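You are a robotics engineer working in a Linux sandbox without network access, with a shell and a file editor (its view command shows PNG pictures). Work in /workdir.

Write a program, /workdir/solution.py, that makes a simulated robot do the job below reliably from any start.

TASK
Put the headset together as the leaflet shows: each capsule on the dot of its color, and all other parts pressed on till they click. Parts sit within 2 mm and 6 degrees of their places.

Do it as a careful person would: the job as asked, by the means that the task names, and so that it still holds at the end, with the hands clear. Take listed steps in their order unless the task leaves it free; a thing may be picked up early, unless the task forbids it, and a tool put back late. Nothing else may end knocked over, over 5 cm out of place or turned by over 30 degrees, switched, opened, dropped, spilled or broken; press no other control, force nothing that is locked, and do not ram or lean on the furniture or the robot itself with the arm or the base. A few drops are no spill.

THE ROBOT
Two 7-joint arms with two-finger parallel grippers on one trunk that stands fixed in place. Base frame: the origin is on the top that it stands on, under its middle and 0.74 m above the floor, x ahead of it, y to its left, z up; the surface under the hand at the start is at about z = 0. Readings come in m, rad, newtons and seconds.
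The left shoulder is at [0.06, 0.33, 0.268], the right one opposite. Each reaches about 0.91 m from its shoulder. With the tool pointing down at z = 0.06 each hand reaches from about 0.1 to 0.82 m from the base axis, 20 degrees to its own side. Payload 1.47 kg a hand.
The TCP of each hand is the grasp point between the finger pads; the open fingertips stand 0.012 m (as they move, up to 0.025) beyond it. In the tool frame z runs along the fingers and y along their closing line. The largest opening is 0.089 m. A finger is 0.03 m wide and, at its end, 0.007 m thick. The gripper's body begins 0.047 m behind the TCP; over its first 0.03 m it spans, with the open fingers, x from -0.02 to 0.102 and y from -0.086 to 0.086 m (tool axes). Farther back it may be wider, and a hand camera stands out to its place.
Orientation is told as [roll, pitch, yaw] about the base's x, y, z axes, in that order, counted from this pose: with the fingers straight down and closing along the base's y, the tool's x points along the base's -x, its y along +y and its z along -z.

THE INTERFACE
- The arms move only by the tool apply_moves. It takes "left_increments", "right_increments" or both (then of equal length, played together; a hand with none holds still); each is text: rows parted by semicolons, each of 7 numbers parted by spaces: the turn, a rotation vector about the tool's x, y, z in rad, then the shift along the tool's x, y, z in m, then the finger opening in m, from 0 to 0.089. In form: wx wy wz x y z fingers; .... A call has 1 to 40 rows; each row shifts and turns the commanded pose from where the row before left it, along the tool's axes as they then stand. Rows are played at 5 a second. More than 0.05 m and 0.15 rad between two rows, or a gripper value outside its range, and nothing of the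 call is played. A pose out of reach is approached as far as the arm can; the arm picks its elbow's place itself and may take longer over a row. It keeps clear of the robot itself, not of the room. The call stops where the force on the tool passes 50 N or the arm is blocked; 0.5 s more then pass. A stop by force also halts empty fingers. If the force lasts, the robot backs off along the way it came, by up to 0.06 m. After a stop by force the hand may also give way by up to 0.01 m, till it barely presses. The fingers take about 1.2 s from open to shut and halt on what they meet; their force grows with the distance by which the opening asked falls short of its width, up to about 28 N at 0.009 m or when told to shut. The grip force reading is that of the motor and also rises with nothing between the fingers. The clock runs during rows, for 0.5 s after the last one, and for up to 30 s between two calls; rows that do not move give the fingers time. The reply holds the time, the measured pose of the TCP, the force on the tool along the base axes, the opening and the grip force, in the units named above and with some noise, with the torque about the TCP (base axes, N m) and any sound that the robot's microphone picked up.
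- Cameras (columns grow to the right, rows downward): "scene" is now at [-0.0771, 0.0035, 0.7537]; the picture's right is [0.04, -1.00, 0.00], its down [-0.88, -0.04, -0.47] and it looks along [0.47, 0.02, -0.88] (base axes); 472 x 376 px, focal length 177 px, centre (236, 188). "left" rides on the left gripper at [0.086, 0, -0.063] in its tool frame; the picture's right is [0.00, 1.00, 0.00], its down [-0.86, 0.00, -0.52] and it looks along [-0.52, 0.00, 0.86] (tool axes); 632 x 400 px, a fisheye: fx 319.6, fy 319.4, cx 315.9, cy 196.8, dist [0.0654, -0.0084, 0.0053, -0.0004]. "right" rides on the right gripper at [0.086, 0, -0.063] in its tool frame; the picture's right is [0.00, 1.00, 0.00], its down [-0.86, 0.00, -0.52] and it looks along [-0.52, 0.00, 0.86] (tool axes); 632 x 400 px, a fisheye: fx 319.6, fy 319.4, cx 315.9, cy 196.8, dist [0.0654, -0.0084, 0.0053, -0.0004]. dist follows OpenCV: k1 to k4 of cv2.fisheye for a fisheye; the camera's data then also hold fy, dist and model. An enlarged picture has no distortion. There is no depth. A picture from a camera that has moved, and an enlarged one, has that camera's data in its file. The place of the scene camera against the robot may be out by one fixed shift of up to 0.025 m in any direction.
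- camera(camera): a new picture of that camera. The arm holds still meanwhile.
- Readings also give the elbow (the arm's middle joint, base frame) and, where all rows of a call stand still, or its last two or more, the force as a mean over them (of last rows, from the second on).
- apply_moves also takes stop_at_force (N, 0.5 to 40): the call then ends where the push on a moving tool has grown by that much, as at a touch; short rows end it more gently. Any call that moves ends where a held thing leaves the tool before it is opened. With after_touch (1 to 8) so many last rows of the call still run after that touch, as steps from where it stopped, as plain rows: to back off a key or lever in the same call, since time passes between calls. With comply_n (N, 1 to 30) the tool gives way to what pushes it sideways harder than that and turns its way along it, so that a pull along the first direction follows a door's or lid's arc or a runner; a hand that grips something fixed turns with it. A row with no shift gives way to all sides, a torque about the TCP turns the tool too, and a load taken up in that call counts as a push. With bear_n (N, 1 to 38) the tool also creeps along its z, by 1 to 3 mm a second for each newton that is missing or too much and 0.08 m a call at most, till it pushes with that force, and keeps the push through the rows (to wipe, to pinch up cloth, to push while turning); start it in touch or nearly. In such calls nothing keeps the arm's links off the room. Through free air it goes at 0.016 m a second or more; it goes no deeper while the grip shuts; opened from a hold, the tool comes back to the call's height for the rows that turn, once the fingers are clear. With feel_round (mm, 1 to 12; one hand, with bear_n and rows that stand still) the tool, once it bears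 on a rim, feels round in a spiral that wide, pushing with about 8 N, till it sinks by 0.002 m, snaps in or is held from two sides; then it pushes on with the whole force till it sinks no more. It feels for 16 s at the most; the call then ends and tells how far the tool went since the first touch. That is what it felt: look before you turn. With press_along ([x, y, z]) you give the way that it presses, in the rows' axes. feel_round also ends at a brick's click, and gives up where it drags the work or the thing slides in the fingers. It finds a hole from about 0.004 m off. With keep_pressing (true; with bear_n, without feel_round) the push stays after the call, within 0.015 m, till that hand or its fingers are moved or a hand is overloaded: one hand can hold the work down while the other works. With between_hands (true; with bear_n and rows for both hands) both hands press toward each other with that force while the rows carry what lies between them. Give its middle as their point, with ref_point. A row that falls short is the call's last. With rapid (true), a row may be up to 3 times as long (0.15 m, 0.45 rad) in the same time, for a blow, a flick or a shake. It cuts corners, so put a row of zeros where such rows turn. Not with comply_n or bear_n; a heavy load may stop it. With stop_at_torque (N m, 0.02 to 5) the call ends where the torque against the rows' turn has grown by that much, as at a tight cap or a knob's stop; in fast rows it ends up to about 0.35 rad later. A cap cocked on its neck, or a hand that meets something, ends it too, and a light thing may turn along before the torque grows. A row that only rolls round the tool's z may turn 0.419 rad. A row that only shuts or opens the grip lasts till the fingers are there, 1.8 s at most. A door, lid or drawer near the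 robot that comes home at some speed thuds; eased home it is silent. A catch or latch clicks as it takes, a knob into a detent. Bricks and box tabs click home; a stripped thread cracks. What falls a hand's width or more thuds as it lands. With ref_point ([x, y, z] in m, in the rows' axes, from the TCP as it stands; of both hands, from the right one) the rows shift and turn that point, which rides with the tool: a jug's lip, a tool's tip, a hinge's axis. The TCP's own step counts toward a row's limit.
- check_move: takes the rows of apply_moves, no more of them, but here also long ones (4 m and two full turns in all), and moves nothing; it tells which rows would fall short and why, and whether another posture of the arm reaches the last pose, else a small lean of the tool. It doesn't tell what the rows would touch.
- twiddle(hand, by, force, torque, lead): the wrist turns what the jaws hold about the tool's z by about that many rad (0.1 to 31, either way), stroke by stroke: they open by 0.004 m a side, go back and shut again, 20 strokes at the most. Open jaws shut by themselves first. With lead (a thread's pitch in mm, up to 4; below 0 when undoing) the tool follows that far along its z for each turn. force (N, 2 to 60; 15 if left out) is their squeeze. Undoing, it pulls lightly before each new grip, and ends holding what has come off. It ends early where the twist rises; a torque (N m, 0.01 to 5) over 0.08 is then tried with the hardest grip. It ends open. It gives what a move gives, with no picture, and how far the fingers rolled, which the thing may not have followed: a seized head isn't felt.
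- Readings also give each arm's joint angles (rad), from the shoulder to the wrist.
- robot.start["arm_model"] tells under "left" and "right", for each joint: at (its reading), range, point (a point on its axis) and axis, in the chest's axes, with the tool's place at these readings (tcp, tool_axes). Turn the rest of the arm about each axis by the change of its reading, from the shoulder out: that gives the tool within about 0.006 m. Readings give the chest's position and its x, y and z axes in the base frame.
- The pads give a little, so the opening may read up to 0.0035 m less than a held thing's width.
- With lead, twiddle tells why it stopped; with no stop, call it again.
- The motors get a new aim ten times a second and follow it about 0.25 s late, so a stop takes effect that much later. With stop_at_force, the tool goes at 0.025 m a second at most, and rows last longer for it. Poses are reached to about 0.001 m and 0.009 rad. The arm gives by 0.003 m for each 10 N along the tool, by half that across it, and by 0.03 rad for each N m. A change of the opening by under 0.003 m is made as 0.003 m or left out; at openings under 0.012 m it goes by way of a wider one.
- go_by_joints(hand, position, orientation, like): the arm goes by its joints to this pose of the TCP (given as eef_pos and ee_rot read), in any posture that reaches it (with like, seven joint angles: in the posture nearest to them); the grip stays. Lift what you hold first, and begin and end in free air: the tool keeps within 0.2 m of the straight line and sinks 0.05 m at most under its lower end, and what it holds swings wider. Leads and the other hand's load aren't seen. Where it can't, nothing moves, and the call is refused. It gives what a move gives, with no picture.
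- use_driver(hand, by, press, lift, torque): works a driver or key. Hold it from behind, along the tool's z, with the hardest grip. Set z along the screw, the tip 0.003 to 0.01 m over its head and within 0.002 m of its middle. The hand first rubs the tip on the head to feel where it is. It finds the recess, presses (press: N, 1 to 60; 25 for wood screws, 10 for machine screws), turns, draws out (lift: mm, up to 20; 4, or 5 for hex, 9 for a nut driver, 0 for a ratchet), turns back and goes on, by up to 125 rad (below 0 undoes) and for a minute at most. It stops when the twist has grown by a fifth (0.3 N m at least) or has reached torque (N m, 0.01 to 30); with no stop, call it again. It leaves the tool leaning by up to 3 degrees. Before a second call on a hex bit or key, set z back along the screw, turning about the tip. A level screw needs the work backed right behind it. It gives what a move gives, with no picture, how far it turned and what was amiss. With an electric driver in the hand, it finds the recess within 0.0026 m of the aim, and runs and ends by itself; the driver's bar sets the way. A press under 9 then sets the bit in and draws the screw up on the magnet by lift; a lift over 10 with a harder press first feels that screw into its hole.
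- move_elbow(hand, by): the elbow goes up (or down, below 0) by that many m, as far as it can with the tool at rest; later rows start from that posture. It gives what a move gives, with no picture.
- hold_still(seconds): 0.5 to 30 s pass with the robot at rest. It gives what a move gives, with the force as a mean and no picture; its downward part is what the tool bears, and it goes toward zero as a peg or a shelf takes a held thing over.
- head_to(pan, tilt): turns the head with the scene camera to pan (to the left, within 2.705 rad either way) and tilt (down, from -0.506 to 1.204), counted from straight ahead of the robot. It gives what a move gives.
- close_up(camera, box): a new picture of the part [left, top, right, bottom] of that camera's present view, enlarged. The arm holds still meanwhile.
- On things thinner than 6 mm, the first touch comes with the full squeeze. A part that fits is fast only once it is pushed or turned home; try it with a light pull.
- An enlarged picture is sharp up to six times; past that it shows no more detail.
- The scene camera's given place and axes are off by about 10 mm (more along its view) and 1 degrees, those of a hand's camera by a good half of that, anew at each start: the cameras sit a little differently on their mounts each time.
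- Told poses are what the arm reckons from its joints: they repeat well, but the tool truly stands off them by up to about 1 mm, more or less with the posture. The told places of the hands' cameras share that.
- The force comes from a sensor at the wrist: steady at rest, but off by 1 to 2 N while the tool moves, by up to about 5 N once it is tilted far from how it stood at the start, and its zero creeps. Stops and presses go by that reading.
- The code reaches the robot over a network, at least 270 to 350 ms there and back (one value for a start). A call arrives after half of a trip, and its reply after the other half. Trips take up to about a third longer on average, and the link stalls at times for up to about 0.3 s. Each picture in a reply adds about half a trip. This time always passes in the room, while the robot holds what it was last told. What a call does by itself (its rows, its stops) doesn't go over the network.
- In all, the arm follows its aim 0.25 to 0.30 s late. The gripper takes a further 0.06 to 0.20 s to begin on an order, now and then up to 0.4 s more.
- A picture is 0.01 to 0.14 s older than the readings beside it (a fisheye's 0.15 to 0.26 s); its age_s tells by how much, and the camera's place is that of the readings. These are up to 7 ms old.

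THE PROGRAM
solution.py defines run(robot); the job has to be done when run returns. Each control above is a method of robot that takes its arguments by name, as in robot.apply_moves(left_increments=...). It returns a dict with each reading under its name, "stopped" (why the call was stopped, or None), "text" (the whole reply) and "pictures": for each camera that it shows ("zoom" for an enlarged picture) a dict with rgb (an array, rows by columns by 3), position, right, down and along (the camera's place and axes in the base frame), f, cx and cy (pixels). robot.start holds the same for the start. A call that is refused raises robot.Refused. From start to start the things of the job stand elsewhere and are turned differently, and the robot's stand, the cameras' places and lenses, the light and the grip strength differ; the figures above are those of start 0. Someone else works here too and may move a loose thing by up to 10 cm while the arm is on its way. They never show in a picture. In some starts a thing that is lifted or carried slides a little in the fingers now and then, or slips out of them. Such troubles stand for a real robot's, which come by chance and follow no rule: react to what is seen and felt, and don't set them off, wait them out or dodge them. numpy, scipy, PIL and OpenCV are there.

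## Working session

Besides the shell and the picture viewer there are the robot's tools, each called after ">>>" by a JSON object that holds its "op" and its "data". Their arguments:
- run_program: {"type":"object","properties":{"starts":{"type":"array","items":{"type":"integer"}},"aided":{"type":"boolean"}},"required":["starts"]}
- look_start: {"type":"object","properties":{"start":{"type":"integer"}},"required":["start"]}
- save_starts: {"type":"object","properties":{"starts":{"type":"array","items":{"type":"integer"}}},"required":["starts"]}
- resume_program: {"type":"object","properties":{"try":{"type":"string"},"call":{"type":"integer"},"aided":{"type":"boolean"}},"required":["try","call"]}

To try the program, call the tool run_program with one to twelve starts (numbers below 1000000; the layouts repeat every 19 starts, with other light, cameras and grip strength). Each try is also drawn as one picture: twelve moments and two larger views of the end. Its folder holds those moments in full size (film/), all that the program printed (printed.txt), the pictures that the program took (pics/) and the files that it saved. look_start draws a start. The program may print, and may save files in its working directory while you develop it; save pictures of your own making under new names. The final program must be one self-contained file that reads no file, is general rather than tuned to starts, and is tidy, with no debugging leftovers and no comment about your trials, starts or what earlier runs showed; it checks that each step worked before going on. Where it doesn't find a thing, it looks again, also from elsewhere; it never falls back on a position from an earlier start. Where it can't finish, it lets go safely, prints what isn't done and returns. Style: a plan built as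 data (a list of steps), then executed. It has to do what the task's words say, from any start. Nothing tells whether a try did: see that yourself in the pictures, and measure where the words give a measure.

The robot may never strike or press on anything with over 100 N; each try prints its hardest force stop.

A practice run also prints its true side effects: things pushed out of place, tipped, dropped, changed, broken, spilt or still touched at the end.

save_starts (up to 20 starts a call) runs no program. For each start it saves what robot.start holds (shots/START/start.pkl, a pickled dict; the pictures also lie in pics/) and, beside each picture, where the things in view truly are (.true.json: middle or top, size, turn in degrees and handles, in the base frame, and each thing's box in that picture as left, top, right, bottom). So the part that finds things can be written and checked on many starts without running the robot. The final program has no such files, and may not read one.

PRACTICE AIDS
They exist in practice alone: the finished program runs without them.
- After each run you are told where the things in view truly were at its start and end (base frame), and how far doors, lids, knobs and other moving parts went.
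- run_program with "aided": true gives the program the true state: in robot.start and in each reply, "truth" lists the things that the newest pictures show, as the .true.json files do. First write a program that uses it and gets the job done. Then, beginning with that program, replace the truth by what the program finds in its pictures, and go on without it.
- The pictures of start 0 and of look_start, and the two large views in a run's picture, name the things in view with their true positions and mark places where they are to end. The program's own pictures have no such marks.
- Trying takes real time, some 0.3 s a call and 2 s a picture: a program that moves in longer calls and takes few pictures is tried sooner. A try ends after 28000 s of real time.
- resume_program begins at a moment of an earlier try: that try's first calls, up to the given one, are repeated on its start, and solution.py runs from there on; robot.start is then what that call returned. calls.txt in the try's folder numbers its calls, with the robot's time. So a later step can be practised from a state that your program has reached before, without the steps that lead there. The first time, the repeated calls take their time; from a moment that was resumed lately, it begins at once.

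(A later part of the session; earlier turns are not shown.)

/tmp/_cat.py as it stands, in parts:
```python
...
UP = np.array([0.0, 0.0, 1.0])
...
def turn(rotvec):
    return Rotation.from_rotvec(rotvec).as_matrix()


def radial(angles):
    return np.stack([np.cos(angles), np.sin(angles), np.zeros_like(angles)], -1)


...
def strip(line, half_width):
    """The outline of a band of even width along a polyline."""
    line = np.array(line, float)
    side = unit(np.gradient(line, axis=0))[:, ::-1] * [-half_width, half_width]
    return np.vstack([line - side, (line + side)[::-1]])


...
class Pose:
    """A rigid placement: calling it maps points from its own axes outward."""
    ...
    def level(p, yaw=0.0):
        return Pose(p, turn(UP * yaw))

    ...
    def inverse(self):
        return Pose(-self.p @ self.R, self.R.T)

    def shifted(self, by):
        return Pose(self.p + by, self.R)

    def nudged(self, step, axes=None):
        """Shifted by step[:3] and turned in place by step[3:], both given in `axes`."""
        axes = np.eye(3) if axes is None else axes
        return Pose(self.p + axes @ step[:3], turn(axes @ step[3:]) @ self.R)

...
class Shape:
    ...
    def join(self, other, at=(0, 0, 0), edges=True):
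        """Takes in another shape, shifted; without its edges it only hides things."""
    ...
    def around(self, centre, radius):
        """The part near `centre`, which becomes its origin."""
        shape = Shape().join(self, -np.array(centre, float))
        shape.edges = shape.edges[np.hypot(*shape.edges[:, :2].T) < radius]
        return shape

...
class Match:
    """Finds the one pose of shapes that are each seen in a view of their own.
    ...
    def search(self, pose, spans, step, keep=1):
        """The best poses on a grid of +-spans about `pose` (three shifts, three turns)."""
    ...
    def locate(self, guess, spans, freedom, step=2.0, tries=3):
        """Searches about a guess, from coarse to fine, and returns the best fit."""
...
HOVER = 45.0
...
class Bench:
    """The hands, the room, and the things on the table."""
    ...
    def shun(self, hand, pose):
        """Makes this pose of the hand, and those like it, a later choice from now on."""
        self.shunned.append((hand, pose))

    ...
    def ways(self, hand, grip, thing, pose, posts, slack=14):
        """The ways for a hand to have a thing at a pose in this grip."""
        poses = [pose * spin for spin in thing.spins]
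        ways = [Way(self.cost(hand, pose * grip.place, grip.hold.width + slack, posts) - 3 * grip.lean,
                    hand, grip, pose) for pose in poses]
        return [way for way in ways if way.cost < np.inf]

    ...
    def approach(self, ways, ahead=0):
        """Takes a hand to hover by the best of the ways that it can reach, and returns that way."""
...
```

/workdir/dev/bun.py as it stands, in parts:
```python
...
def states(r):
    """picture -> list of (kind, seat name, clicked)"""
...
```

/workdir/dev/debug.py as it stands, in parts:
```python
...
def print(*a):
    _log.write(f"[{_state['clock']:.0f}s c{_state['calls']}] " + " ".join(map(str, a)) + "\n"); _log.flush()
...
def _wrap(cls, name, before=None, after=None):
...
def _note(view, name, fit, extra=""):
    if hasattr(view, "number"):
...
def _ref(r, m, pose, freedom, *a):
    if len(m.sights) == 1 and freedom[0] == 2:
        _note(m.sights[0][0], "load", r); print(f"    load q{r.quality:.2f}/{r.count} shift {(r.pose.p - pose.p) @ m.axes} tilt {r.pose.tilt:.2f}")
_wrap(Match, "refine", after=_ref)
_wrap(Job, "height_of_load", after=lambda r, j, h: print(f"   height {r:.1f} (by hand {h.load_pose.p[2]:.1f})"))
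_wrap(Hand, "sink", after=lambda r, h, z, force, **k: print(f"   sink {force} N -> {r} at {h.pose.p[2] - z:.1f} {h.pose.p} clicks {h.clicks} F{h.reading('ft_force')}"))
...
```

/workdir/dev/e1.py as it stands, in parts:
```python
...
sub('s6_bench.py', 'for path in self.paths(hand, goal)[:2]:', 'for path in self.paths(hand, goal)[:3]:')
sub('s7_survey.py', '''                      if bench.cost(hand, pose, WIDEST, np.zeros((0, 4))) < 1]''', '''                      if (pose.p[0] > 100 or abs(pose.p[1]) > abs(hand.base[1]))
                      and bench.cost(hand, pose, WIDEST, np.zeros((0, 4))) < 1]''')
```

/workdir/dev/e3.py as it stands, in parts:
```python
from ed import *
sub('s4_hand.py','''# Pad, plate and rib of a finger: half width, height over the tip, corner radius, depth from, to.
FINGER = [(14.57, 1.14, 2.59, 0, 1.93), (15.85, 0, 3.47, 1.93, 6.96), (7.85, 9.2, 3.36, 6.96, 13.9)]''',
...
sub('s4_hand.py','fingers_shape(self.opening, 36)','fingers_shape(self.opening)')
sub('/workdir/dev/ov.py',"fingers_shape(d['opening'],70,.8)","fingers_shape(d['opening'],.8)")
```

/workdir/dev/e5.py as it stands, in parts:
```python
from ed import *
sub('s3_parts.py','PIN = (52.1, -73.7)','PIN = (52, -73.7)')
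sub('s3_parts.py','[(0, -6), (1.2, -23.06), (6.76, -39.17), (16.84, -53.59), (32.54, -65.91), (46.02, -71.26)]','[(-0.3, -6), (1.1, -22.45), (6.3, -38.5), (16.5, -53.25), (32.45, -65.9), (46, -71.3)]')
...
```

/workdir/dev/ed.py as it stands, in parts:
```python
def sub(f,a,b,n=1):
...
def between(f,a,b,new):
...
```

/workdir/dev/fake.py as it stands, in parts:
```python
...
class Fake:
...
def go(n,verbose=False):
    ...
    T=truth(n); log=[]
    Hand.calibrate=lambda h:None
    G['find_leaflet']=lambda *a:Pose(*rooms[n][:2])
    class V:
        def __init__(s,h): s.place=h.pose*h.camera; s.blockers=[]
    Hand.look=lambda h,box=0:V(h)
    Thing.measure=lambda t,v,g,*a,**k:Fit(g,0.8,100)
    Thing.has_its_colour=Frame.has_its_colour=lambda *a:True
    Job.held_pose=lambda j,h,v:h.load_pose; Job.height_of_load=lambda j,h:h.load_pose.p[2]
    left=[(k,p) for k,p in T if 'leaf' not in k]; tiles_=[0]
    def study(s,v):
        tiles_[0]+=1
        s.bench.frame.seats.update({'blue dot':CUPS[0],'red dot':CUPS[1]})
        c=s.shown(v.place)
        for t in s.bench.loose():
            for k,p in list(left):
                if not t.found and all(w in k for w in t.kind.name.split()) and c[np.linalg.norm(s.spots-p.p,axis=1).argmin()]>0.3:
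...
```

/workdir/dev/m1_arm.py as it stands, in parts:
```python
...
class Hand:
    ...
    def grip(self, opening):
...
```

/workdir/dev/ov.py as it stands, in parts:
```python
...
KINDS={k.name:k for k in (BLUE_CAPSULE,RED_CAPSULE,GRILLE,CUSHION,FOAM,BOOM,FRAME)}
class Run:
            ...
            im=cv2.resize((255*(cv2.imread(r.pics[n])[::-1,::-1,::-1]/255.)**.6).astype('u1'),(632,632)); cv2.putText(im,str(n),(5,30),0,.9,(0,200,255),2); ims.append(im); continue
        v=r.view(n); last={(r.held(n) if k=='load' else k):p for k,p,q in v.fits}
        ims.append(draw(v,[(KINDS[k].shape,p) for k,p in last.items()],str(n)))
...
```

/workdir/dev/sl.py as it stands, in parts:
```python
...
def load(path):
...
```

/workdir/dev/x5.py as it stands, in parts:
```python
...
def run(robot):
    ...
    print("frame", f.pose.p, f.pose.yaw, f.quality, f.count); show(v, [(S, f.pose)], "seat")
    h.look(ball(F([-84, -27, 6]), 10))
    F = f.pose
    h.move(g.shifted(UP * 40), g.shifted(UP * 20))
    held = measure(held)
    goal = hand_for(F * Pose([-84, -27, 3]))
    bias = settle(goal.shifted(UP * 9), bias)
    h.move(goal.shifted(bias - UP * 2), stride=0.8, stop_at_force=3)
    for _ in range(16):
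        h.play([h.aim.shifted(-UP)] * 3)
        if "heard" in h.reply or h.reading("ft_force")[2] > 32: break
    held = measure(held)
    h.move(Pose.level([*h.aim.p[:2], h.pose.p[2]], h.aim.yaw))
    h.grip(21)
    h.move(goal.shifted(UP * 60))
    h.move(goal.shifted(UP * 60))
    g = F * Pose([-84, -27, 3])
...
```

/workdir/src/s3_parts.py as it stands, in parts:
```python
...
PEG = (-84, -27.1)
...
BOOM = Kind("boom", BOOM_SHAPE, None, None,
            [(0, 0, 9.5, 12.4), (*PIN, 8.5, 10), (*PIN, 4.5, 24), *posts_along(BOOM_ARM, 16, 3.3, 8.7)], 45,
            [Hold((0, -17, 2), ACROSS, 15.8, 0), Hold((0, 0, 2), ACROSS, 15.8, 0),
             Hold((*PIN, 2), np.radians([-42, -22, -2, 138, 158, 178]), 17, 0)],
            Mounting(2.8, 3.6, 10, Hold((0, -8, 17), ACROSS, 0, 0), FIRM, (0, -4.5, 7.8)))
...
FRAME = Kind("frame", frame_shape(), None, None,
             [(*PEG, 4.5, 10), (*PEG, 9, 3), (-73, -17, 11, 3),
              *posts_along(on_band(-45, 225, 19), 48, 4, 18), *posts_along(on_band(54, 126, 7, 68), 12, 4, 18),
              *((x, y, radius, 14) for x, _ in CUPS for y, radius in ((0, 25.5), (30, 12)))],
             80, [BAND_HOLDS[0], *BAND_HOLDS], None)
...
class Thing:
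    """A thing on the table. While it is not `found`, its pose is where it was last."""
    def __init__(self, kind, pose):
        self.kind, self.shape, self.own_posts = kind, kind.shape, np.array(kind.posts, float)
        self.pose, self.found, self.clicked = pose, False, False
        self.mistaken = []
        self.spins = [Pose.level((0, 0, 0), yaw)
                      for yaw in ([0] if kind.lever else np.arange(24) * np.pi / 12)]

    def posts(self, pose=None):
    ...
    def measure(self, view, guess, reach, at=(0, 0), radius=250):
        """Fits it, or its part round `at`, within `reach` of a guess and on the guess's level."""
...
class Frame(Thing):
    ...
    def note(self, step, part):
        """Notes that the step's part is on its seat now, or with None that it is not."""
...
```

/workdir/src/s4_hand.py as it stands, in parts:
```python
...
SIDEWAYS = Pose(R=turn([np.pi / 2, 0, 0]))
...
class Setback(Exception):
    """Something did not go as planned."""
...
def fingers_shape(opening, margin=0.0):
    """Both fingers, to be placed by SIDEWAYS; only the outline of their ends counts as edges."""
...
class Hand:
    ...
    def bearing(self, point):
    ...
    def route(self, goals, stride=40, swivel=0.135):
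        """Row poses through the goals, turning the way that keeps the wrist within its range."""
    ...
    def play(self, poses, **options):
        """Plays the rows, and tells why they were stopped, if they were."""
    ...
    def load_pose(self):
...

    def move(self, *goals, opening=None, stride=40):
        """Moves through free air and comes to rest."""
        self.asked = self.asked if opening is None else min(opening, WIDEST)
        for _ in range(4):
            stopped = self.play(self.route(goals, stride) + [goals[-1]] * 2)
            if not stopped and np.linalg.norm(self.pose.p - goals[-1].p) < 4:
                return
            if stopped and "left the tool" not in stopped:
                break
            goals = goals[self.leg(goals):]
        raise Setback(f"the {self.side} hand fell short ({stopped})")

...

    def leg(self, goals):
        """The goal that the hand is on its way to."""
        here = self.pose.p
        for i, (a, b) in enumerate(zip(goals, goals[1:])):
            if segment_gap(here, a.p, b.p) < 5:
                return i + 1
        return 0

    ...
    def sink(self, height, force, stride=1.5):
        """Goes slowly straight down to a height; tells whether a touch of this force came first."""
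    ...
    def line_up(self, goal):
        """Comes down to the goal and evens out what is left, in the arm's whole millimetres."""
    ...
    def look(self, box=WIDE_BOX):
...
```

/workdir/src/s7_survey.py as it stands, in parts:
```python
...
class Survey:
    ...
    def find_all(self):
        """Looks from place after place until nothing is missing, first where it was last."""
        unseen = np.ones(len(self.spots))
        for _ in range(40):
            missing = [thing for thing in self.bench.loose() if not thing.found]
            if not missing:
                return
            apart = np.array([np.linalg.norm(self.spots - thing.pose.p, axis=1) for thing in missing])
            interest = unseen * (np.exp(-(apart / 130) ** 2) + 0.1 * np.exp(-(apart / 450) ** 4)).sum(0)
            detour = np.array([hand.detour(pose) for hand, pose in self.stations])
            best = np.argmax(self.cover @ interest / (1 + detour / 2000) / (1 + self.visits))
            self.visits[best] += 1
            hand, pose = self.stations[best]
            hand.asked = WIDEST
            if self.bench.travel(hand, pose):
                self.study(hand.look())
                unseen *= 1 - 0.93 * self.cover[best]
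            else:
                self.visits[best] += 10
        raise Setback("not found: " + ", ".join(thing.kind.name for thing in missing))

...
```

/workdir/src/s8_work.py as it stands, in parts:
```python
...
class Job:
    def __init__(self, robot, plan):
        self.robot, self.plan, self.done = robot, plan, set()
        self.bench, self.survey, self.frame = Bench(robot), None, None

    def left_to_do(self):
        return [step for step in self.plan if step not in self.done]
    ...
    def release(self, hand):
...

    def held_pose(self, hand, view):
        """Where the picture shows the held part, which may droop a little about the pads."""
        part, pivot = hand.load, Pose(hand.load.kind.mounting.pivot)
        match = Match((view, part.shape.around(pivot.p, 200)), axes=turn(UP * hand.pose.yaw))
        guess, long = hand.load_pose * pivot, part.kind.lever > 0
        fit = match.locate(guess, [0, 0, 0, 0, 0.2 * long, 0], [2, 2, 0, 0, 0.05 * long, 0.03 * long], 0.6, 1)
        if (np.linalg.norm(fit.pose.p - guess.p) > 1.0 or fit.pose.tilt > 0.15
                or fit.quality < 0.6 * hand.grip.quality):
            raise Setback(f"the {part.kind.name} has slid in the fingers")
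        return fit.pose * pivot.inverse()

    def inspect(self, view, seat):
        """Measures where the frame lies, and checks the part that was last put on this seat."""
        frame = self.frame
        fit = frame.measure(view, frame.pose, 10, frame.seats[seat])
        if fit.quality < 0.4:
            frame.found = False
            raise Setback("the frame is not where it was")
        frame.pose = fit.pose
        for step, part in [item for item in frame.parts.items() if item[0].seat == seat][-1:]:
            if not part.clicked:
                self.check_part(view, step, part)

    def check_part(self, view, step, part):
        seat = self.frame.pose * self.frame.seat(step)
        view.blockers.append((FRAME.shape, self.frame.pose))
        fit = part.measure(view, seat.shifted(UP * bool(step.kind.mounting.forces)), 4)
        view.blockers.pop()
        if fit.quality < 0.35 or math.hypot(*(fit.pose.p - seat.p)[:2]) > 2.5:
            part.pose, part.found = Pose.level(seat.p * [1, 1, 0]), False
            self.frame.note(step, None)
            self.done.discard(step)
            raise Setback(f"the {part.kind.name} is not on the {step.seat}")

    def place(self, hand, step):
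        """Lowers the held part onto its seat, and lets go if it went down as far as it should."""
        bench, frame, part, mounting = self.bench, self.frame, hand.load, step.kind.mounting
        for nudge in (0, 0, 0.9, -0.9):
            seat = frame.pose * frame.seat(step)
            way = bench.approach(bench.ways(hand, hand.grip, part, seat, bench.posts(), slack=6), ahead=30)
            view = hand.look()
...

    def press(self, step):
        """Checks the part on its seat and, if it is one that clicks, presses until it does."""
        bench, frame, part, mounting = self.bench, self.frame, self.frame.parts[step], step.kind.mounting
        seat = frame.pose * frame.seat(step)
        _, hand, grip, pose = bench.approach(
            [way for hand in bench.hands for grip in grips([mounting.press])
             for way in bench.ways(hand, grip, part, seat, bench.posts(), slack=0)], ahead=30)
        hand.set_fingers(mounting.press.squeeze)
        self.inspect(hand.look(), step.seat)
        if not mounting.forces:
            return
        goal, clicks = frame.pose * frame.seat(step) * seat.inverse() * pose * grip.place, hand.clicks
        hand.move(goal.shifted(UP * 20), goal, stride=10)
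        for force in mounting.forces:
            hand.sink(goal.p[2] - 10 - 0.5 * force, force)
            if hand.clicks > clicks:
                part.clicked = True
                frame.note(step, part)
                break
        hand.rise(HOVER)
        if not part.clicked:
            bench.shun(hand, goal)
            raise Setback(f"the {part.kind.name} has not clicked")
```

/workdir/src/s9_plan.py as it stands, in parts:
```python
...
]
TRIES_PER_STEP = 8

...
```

```bash
cd /workdir; python3 -c "
import json,numpy as np
a=np.array(json.load(open('runs/029_start2/hops.json')))
for i in range(0,70,2): print(' | '.join('%2d %5.2f %5.2f -> %5.2f %5.2f z%5.1f %s'%(k,*a[k,[0,1,3,4,5]],'' if a[k,6] else 'free') for k in (i,i+1)))"
```

```text
 0 -0.42  1.02 -> -0.29  0.49 z  0.6  |  1 -0.61  0.25 -> -0.70  0.14 z  0.3 
 2  0.26 -0.69 ->  0.25 -0.49 z -4.5 free |  3 -0.55  0.53 -> -0.88  0.90 z  0.3 
 4  0.54 -0.70 ->  0.25 -0.82 z -0.2  |  5  0.06 -0.54 ->  0.08 -0.84 z -4.2 free
 6  0.97  0.39 ->  0.99  0.09 z  0.2  |  7 -0.32  1.35 -> -0.13  1.57 z  0.8 
 8  0.42  0.54 ->  0.10  0.71 z  0.7  |  9 -1.25  0.38 -> -0.96  0.60 z  0.5 
10  0.48  0.93 ->  0.68  0.84 z  0.4  | 11  0.61  0.08 ->  0.34 -0.34 z -4.0 free
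12 -1.21  1.18 -> -0.71  1.25 z  0.9  | 13 -1.12  0.30 -> -0.60 -0.07 z  0.3 
14  0.11  1.50 ->  1.53  1.34 z  0.7  | 15 -1.77 -0.91 -> -1.77 -0.78 z  1.0 
16  0.42 -0.90 ->  0.48 -0.29 z -0.0  | 17  0.63  0.42 ->  0.51  0.71 z  0.2 
18  1.48 -0.71 ->  2.10 -0.26 z  0.9  | 19  0.21  1.15 ->  0.57  0.97 z  0.6 
20  0.24 -0.26 ->  0.03 -0.17 z -4.8 free | 21  1.12 -1.40 ->  0.79 -1.02 z  0.1 
22 -0.34 -0.41 -> -0.07  0.01 z -0.1  | 23 -0.10 -1.05 -> -0.23 -2.01 z  1.1 
24 -0.76 -0.01 -> -0.96  0.08 z  0.1  | 25  0.38  0.54 -> -0.21  0.26 z -0.1 
26  1.25 -0.39 ->  1.28 -0.86 z  0.8  | 27  1.46  0.06 ->  0.85  0.22 z  0.8 
28  0.64  0.09 ->  0.52  0.29 z  0.8  | 29 -0.37  0.37 -> -0.58  0.45 z -0.4 
30  0.26  0.68 ->  0.16  0.77 z  0.0  | 31  0.39 -0.88 ->  0.04 -0.17 z  0.5 
32 -0.18 -0.81 -> -0.05 -0.50 z  0.2  | 33  0.48  0.67 ->  0.44  0.57 z -0.0 
34  0.22  1.30 ->  0.32  1.31 z  1.0  | 35 -0.69 -0.84 -> -0.71 -0.54 z  0.3 
36  0.29  0.56 -> -0.50  0.40 z -0.1  | 37  0.87  0.31 ->  0.76 -0.23 z  0.0 
38 -0.77  0.68 -> -0.87  0.81 z  0.9  | 39 -1.00 -0.36 -> -0.90 -0.35 z  0.5 
40 -0.36  0.91 -> -0.35  0.81 z  0.5  | 41 -0.02 -0.21 -> -0.20 -0.03 z -4.0 free
42 -0.64  0.88 -> -0.56  1.20 z  0.6  | 43  0.39 -1.19 ->  0.02 -0.31 z -0.2 
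44 -1.11 -0.21 -> -1.01 -0.10 z  0.7  | 45  0.65 -0.55 ->  0.45 -0.66 z -4.0 free
46 -1.45  0.54 -> -1.27  0.86 z  0.8  | 47  0.92 -0.18 ->  0.39  0.08 z -0.0 
48  0.80 -0.38 ->  0.54 -0.24 z -4.2 free | 49 -0.10 -0.41 -> -0.44  0.07 z  0.4 
50  0.64  0.10 ->  0.46 -0.11 z -4.8 free | 51  0.43  0.78 ->  0.55  0.49 z  0.1 
52  0.26 -0.52 ->  0.04 -0.96 z -4.1 free | 53  0.48  0.81 ->  0.27  0.89 z  0.9 
54 -0.69 -0.41 -> -0.68 -0.51 z  0.2  | 55 -0.87  0.68 -> -0.99  1.06 z  0.9 
56 -1.01 -0.25 -> -1.03  0.04 z  0.4  | 57 -1.29 -0.96 -> -1.20 -0.85 z  0.0 
58 -0.11  1.42 -> -0.30  1.31 z  1.0  | 59  1.03  0.33 ->  0.59  0.90 z  0.7 
60 -0.63 -0.78 -> -1.01 -1.01 z -0.1  | 61  0.39 -0.91 -> -0.22 -0.85 z -0.6 
62  0.86  0.40 ->  0.86  0.50 z  0.9  | 63 -0.10  0.23 ->  0.20  0.25 z  0.7 
64 -0.86 -0.46 -> -1.06 -0.34 z  0.1  | 65  0.12  0.68 -> -0.06  0.37 z  0.5 
66  1.02 -1.64 ->  0.53 -1.91 z  0.9  | 67  1.53 -0.28 ->  1.17 -0.30 z  1.0 
68 -0.13  1.28 -> -0.51  1.05 z  0.8  | 69  1.66  0.21 ->  1.34  0.40 z  0.9 
```

```bash
cd /workdir
cd dev; cat > e6.py <<'EOF'
from ed import *
between('s4_hand.py','    def move(self, *goals','    def leg(self','''    def gets_to(self, goals, stride):
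        """Moves through free air and comes to rest; tells whether that is at the last goal."""
        for _ in range(4):
            before = self.pose.p
            stopped = self.play(self.route(goals, stride) + [goals[-1]] * 2)
            if not stopped and np.linalg.norm(self.pose.p - goals[-1].p) < 4:
                return True
            if "left the tool" not in str(stopped) and (stopped or np.allclose(self.pose.p, before, atol=2)):
                break
            goals = goals[self.leg(goals):]
        return False

    def move(self, *goals, stride=40):
        if not self.gets_to(goals, stride):
            raise Setback(f"the {self.side} hand fell short ({self.reply['stopped']})")

    def rise(self, by):
        """Goes straight up or, where the arm is folded too far for that, up and outward."""
        height, outward = self.pose.p[2] + by, radial(self.bearing(self.pose.p))
        if not any(self.gets_to([self.pose.shifted((height - self.pose.p[2]) * (UP + slant * outward))], 12)
                   for slant in (0, 0.5, 1, -0.5)):
            raise Setback(f"the {self.side} hand cannot rise")

''')
between('s8_work.py','    def held_pose(','    def press(self','''    def held_pose(self, hand, view):
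        """Where the picture shows the held part, which may droop a little about the pads."""
        part, pivot = hand.load, Pose(hand.load.kind.mounting.pivot)
        match = Match((view, part.shape.around(pivot.p, 200)), axes=turn(UP * hand.pose.yaw))
        guess, long = hand.load_pose * pivot, part.kind.lever > 0
        fit = match.locate(guess, [0, 0, 0, 0, 0.2 * long, 0], [2, 2, 0, 0, 0.05 * long, 0.03 * long], 0.6, 1)
        if (np.linalg.norm(fit.pose.p - guess.p) > 1.3 or fit.pose.tilt > 0.15
                or fit.quality < 0.6 * hand.grip.quality):
            raise Setback(f"the {part.kind.name} has slid in the fingers")
        return fit.pose * pivot.inverse()

    def inspect(self, hand, view, seat):
        """Measures where the frame lies, and checks the part that was last put on this seat."""
        frame = self.frame
        fit = frame.measure(view, frame.pose, 12, frame.seats[seat])
        if fit.quality < 0.4:
            frame.found = False
            self.bench.shun(hand, hand.pose)
            raise Setback("the frame is not where it was")
        frame.pose = fit.pose
        for step, part in [item for item in frame.parts.items() if item[0].seat == seat][-1:]:
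            if not part.clicked:
                self.check_part(hand, view, step, part)

    def check_part(self, hand, view, step, part):
        """A part counts as lost once two looks in a row have not shown it on its seat."""
        seat = self.frame.pose * self.frame.seat(step)
        view.blockers.append((FRAME.shape, self.frame.pose))
        fit = part.measure(view, seat.shifted(UP * bool(step.kind.mounting.forces)), 4, radius=32)
        view.blockers.pop()
        doubted, part.doubted = part.doubted, fit.quality < 0.35 or math.hypot(*(fit.pose.p - seat.p)[:2]) > 2.5
        if part.doubted and doubted:
            part.pose, part.found, part.doubted = Pose.level(seat.p * [1, 1, 0]), False, False
            self.frame.note(step, None)
            self.done.discard(step)
            raise Setback(f"the {part.kind.name} is not on the {step.seat}")
        if part.doubted:
            self.bench.shun(hand, hand.pose)
            raise Setback(f"the {part.kind.name} does not show clearly on the {step.seat}")

    def place(self, hand, step):
        """Lowers the held part onto its seat, and lets go if it went down as far as it should."""
        bench, frame, part, mounting = self.bench, self.frame, hand.load, step.kind.mounting
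        for _ in range(3):
            seat = frame.pose * frame.seat(step)
            way = bench.approach(bench.ways(hand, hand.grip, part, seat, bench.posts(), slack=6), ahead=30)
            view = hand.look()
            held = self.held_pose(hand, view)
            view.blockers.append((part.shape, held))
            self.inspect(hand, view, step.seat)
            local = frame.measure(view, frame.pose, 1, frame.seats[step.seat], part.own_posts[0, 2] + 6).pose
            target = local * frame.seat(step) * seat.inverse() * way.pose
            goal = target * Pose.level([*held.p[:2], hand.load_pose.p[2]], held.yaw).inverse() * hand.pose
            if self.lower(hand, Pose.level(goal.p, goal.yaw), target):
                frame.note(step, part)
                self.release(hand)
                return
            hand.rise(HOVER)
        bench.shun(hand, goal)
        raise Setback(f"the {part.kind.name} does not go onto the {step.seat}")

    def lower(self, hand, goal, target):
        """Tells whether the part goes down onto its seat; a hard one hops about on the rim to find it.

        The arm moves in whole millimetres, so each hop also leans the hand a little.
        """
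        mounting, hold = hand.load.kind.mounting, hand.grip.hold
        hand.line_up(goal.shifted(UP * mounting.lead))
        for spread in np.linspace(0, 0.6, 14):
            hand.sink(goal.p[2] + 0.8 * bool(mounting.forces), 4)
            if hold.width - hold.squeeze < 5:
                return self.seen_height(hand) - target.p[2] < mounting.play
            if hand.pose.p[2] - goal.p[2] < mounting.play:
                return True
            above = hand.pose.shifted(UP * 3)
            dither = self.chance.normal(0, [spread, spread, 0, 0.007, 0.007, 0])
            aim = target.nudged(dither) * target.inverse() * goal
            hand.move(above, aim.shifted(UP * (above.p[2] - aim.p[2])))
        return False

    def seen_height(self, hand):
        """How high the held part is; a soft one gives no touch, but rides up in its light grip."""
        pose, = hand.load.match(hand.look()).search(hand.load_pose.shifted(UP * 7), [1, 1, 9, 0, 0, 0], 0.5)
        return pose.p[2]

''')
sub('s8_work.py','self.inspect(hand.look(), step.seat)','self.inspect(hand, hand.look(), step.seat)')
sub('s8_work.py','''Bench(robot), None, None
''','''Bench(robot), None, None
        self.chance = np.random.default_rng(0)
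''')
sub('s3_parts.py','self.pose, self.found, self.clicked = pose, False, False','self.pose, self.found, self.clicked, self.doubted = pose, False, False, False')
sub('s7_survey.py','for _ in range(40):','for _ in range(16):')
sub('s9_plan.py','TRIES_PER_STEP = 8','TRIES_PER_STEP = 6')
sub('/workdir/dev/debug.py','''_wrap(Job, "height_of_load"''','''_wrap(Job, "seen_height"''')
sub('/workdir/dev/debug.py','''_note(m.sights[0][0], "load", r)''','''_note(m.sights[0][0], "load", r._replace(pose=r.pose))''')
sub('/workdir/dev/fake.py','Job.height_of_load=','Job.seen_height=')
sub('/workdir/dev/ov.py',"last={(r.held(n) if k=='load' else k):p for k,p,q in v.fits}","last={(r.held(n) if k=='load' else k):(p*Pose(KINDS[r.held(n)].mounting.pivot).inverse() if k=='load' else p) for k,p,q in v.fits}")
EOF
python3 e6.py; grep -n "opening=" ../src/*.py; cd ..; ./build.sh; cd dev; python3 fake.py 0 2>&1 | tail -3 | cut -c1-300; cat > t9.py <<'EOF'
from bun import *
# calibration unchanged? boom check quality?
for run in ('025_start2','025_start116','025_start18'):
    r=Run(run); st=states(r)
    for n in (0,1):
        d=r.V.get(str(n)); v=r.view(n); cam=v.hand.inverse()*v.place; v.place=cam; v.blockers=[]
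        t=time.time(); f=Match((v,fingers_shape(d['opening'])),axes=cam.R).locate(SIDEWAYS,[20,20,28,0,0,0],[10,10,15,.012,.012,.012],step=2.5)
        print(run,n,round(f.quality,2),(SIDEWAYS*f.pose.inverse()*cam).p.round(1),round(time.time()-t,1))
    print([l[12:].strip() for l in open(r.dir+'/log.txt') if 'camera' in l])
    for n in sorted(map(int,r.V)):
        d=r.V[str(n)]; ks=[f[0] for f in d['fits']]
        if n<72 and 'boom' in ks and 'frame' in ks and d['opening']<1:
            v=r.view(n); F=[p for k,p,q in v.fits if k=='frame'][0]; v.blockers.append((FRAME.shape,F)); seat=F*Pose([*PEG,2.8])
            f=Thing(BOOM,seat).measure(v,seat.shifted(UP),4,radius=32); print('  boom check',n,round(f.quality,2),f.count,(f.pose.p-seat.p).round(1))
EOF
python3 t9.py
```

```text
1618 solution.py
0 tiles 6 calls 160 rows 1176 cpu 25: | r0.1 r0.0 r0.0 | l0.6 l0.0 l0.0 | l0.0 l0.0 l0.0 | r0.5 r0.1 r0.1 | l0.0 l0.3 l0.0 | SHIFT cushion r2.0* r0.8* ->[ 240. -162.] r0.0 r0.3 r0.0 | l0.0 l1.6 l1.3 | r0.0 r0.2 r0.0
025_start2 0 0.86 [-82.9  -2.   67.1] 0.3
025_start2 1 0.87 [-79.5   6.6  66. ] 0.3
['amera left [-82.9  -2.   67.1]', 'amera right [-79.5   6.6  66. ]']
  boom check 54 0.57 143 [-0.9 -0.3  1. ]
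025_start116 0 0.88 [-86.2  -4.   61.3] 0.3
025_start116 1 0.85 [-88.6  -2.   58. ] 0.3
['amera left [-86.2  -4.   61.3]', 'amera right [-88.7  -2.   58. ]']
  boom check 40 0.51 142 [-1.1 -0.8  1. ]
025_start18 0 0.83 [-85.7   1.7  66.3] 0.2
025_start18 1 0.87 [-89.2   0.4  67.8] 0.2
['amera left [-85.7   1.7  66.3]', 'amera right [-89.2   0.3  67.8]']
  boom check 65 0.63 142 [-0.8 -0.4  1. ]
```

```bash
cd /workdir; cp solution.py /tmp/sol_030.py
```

```text
(no output)
```

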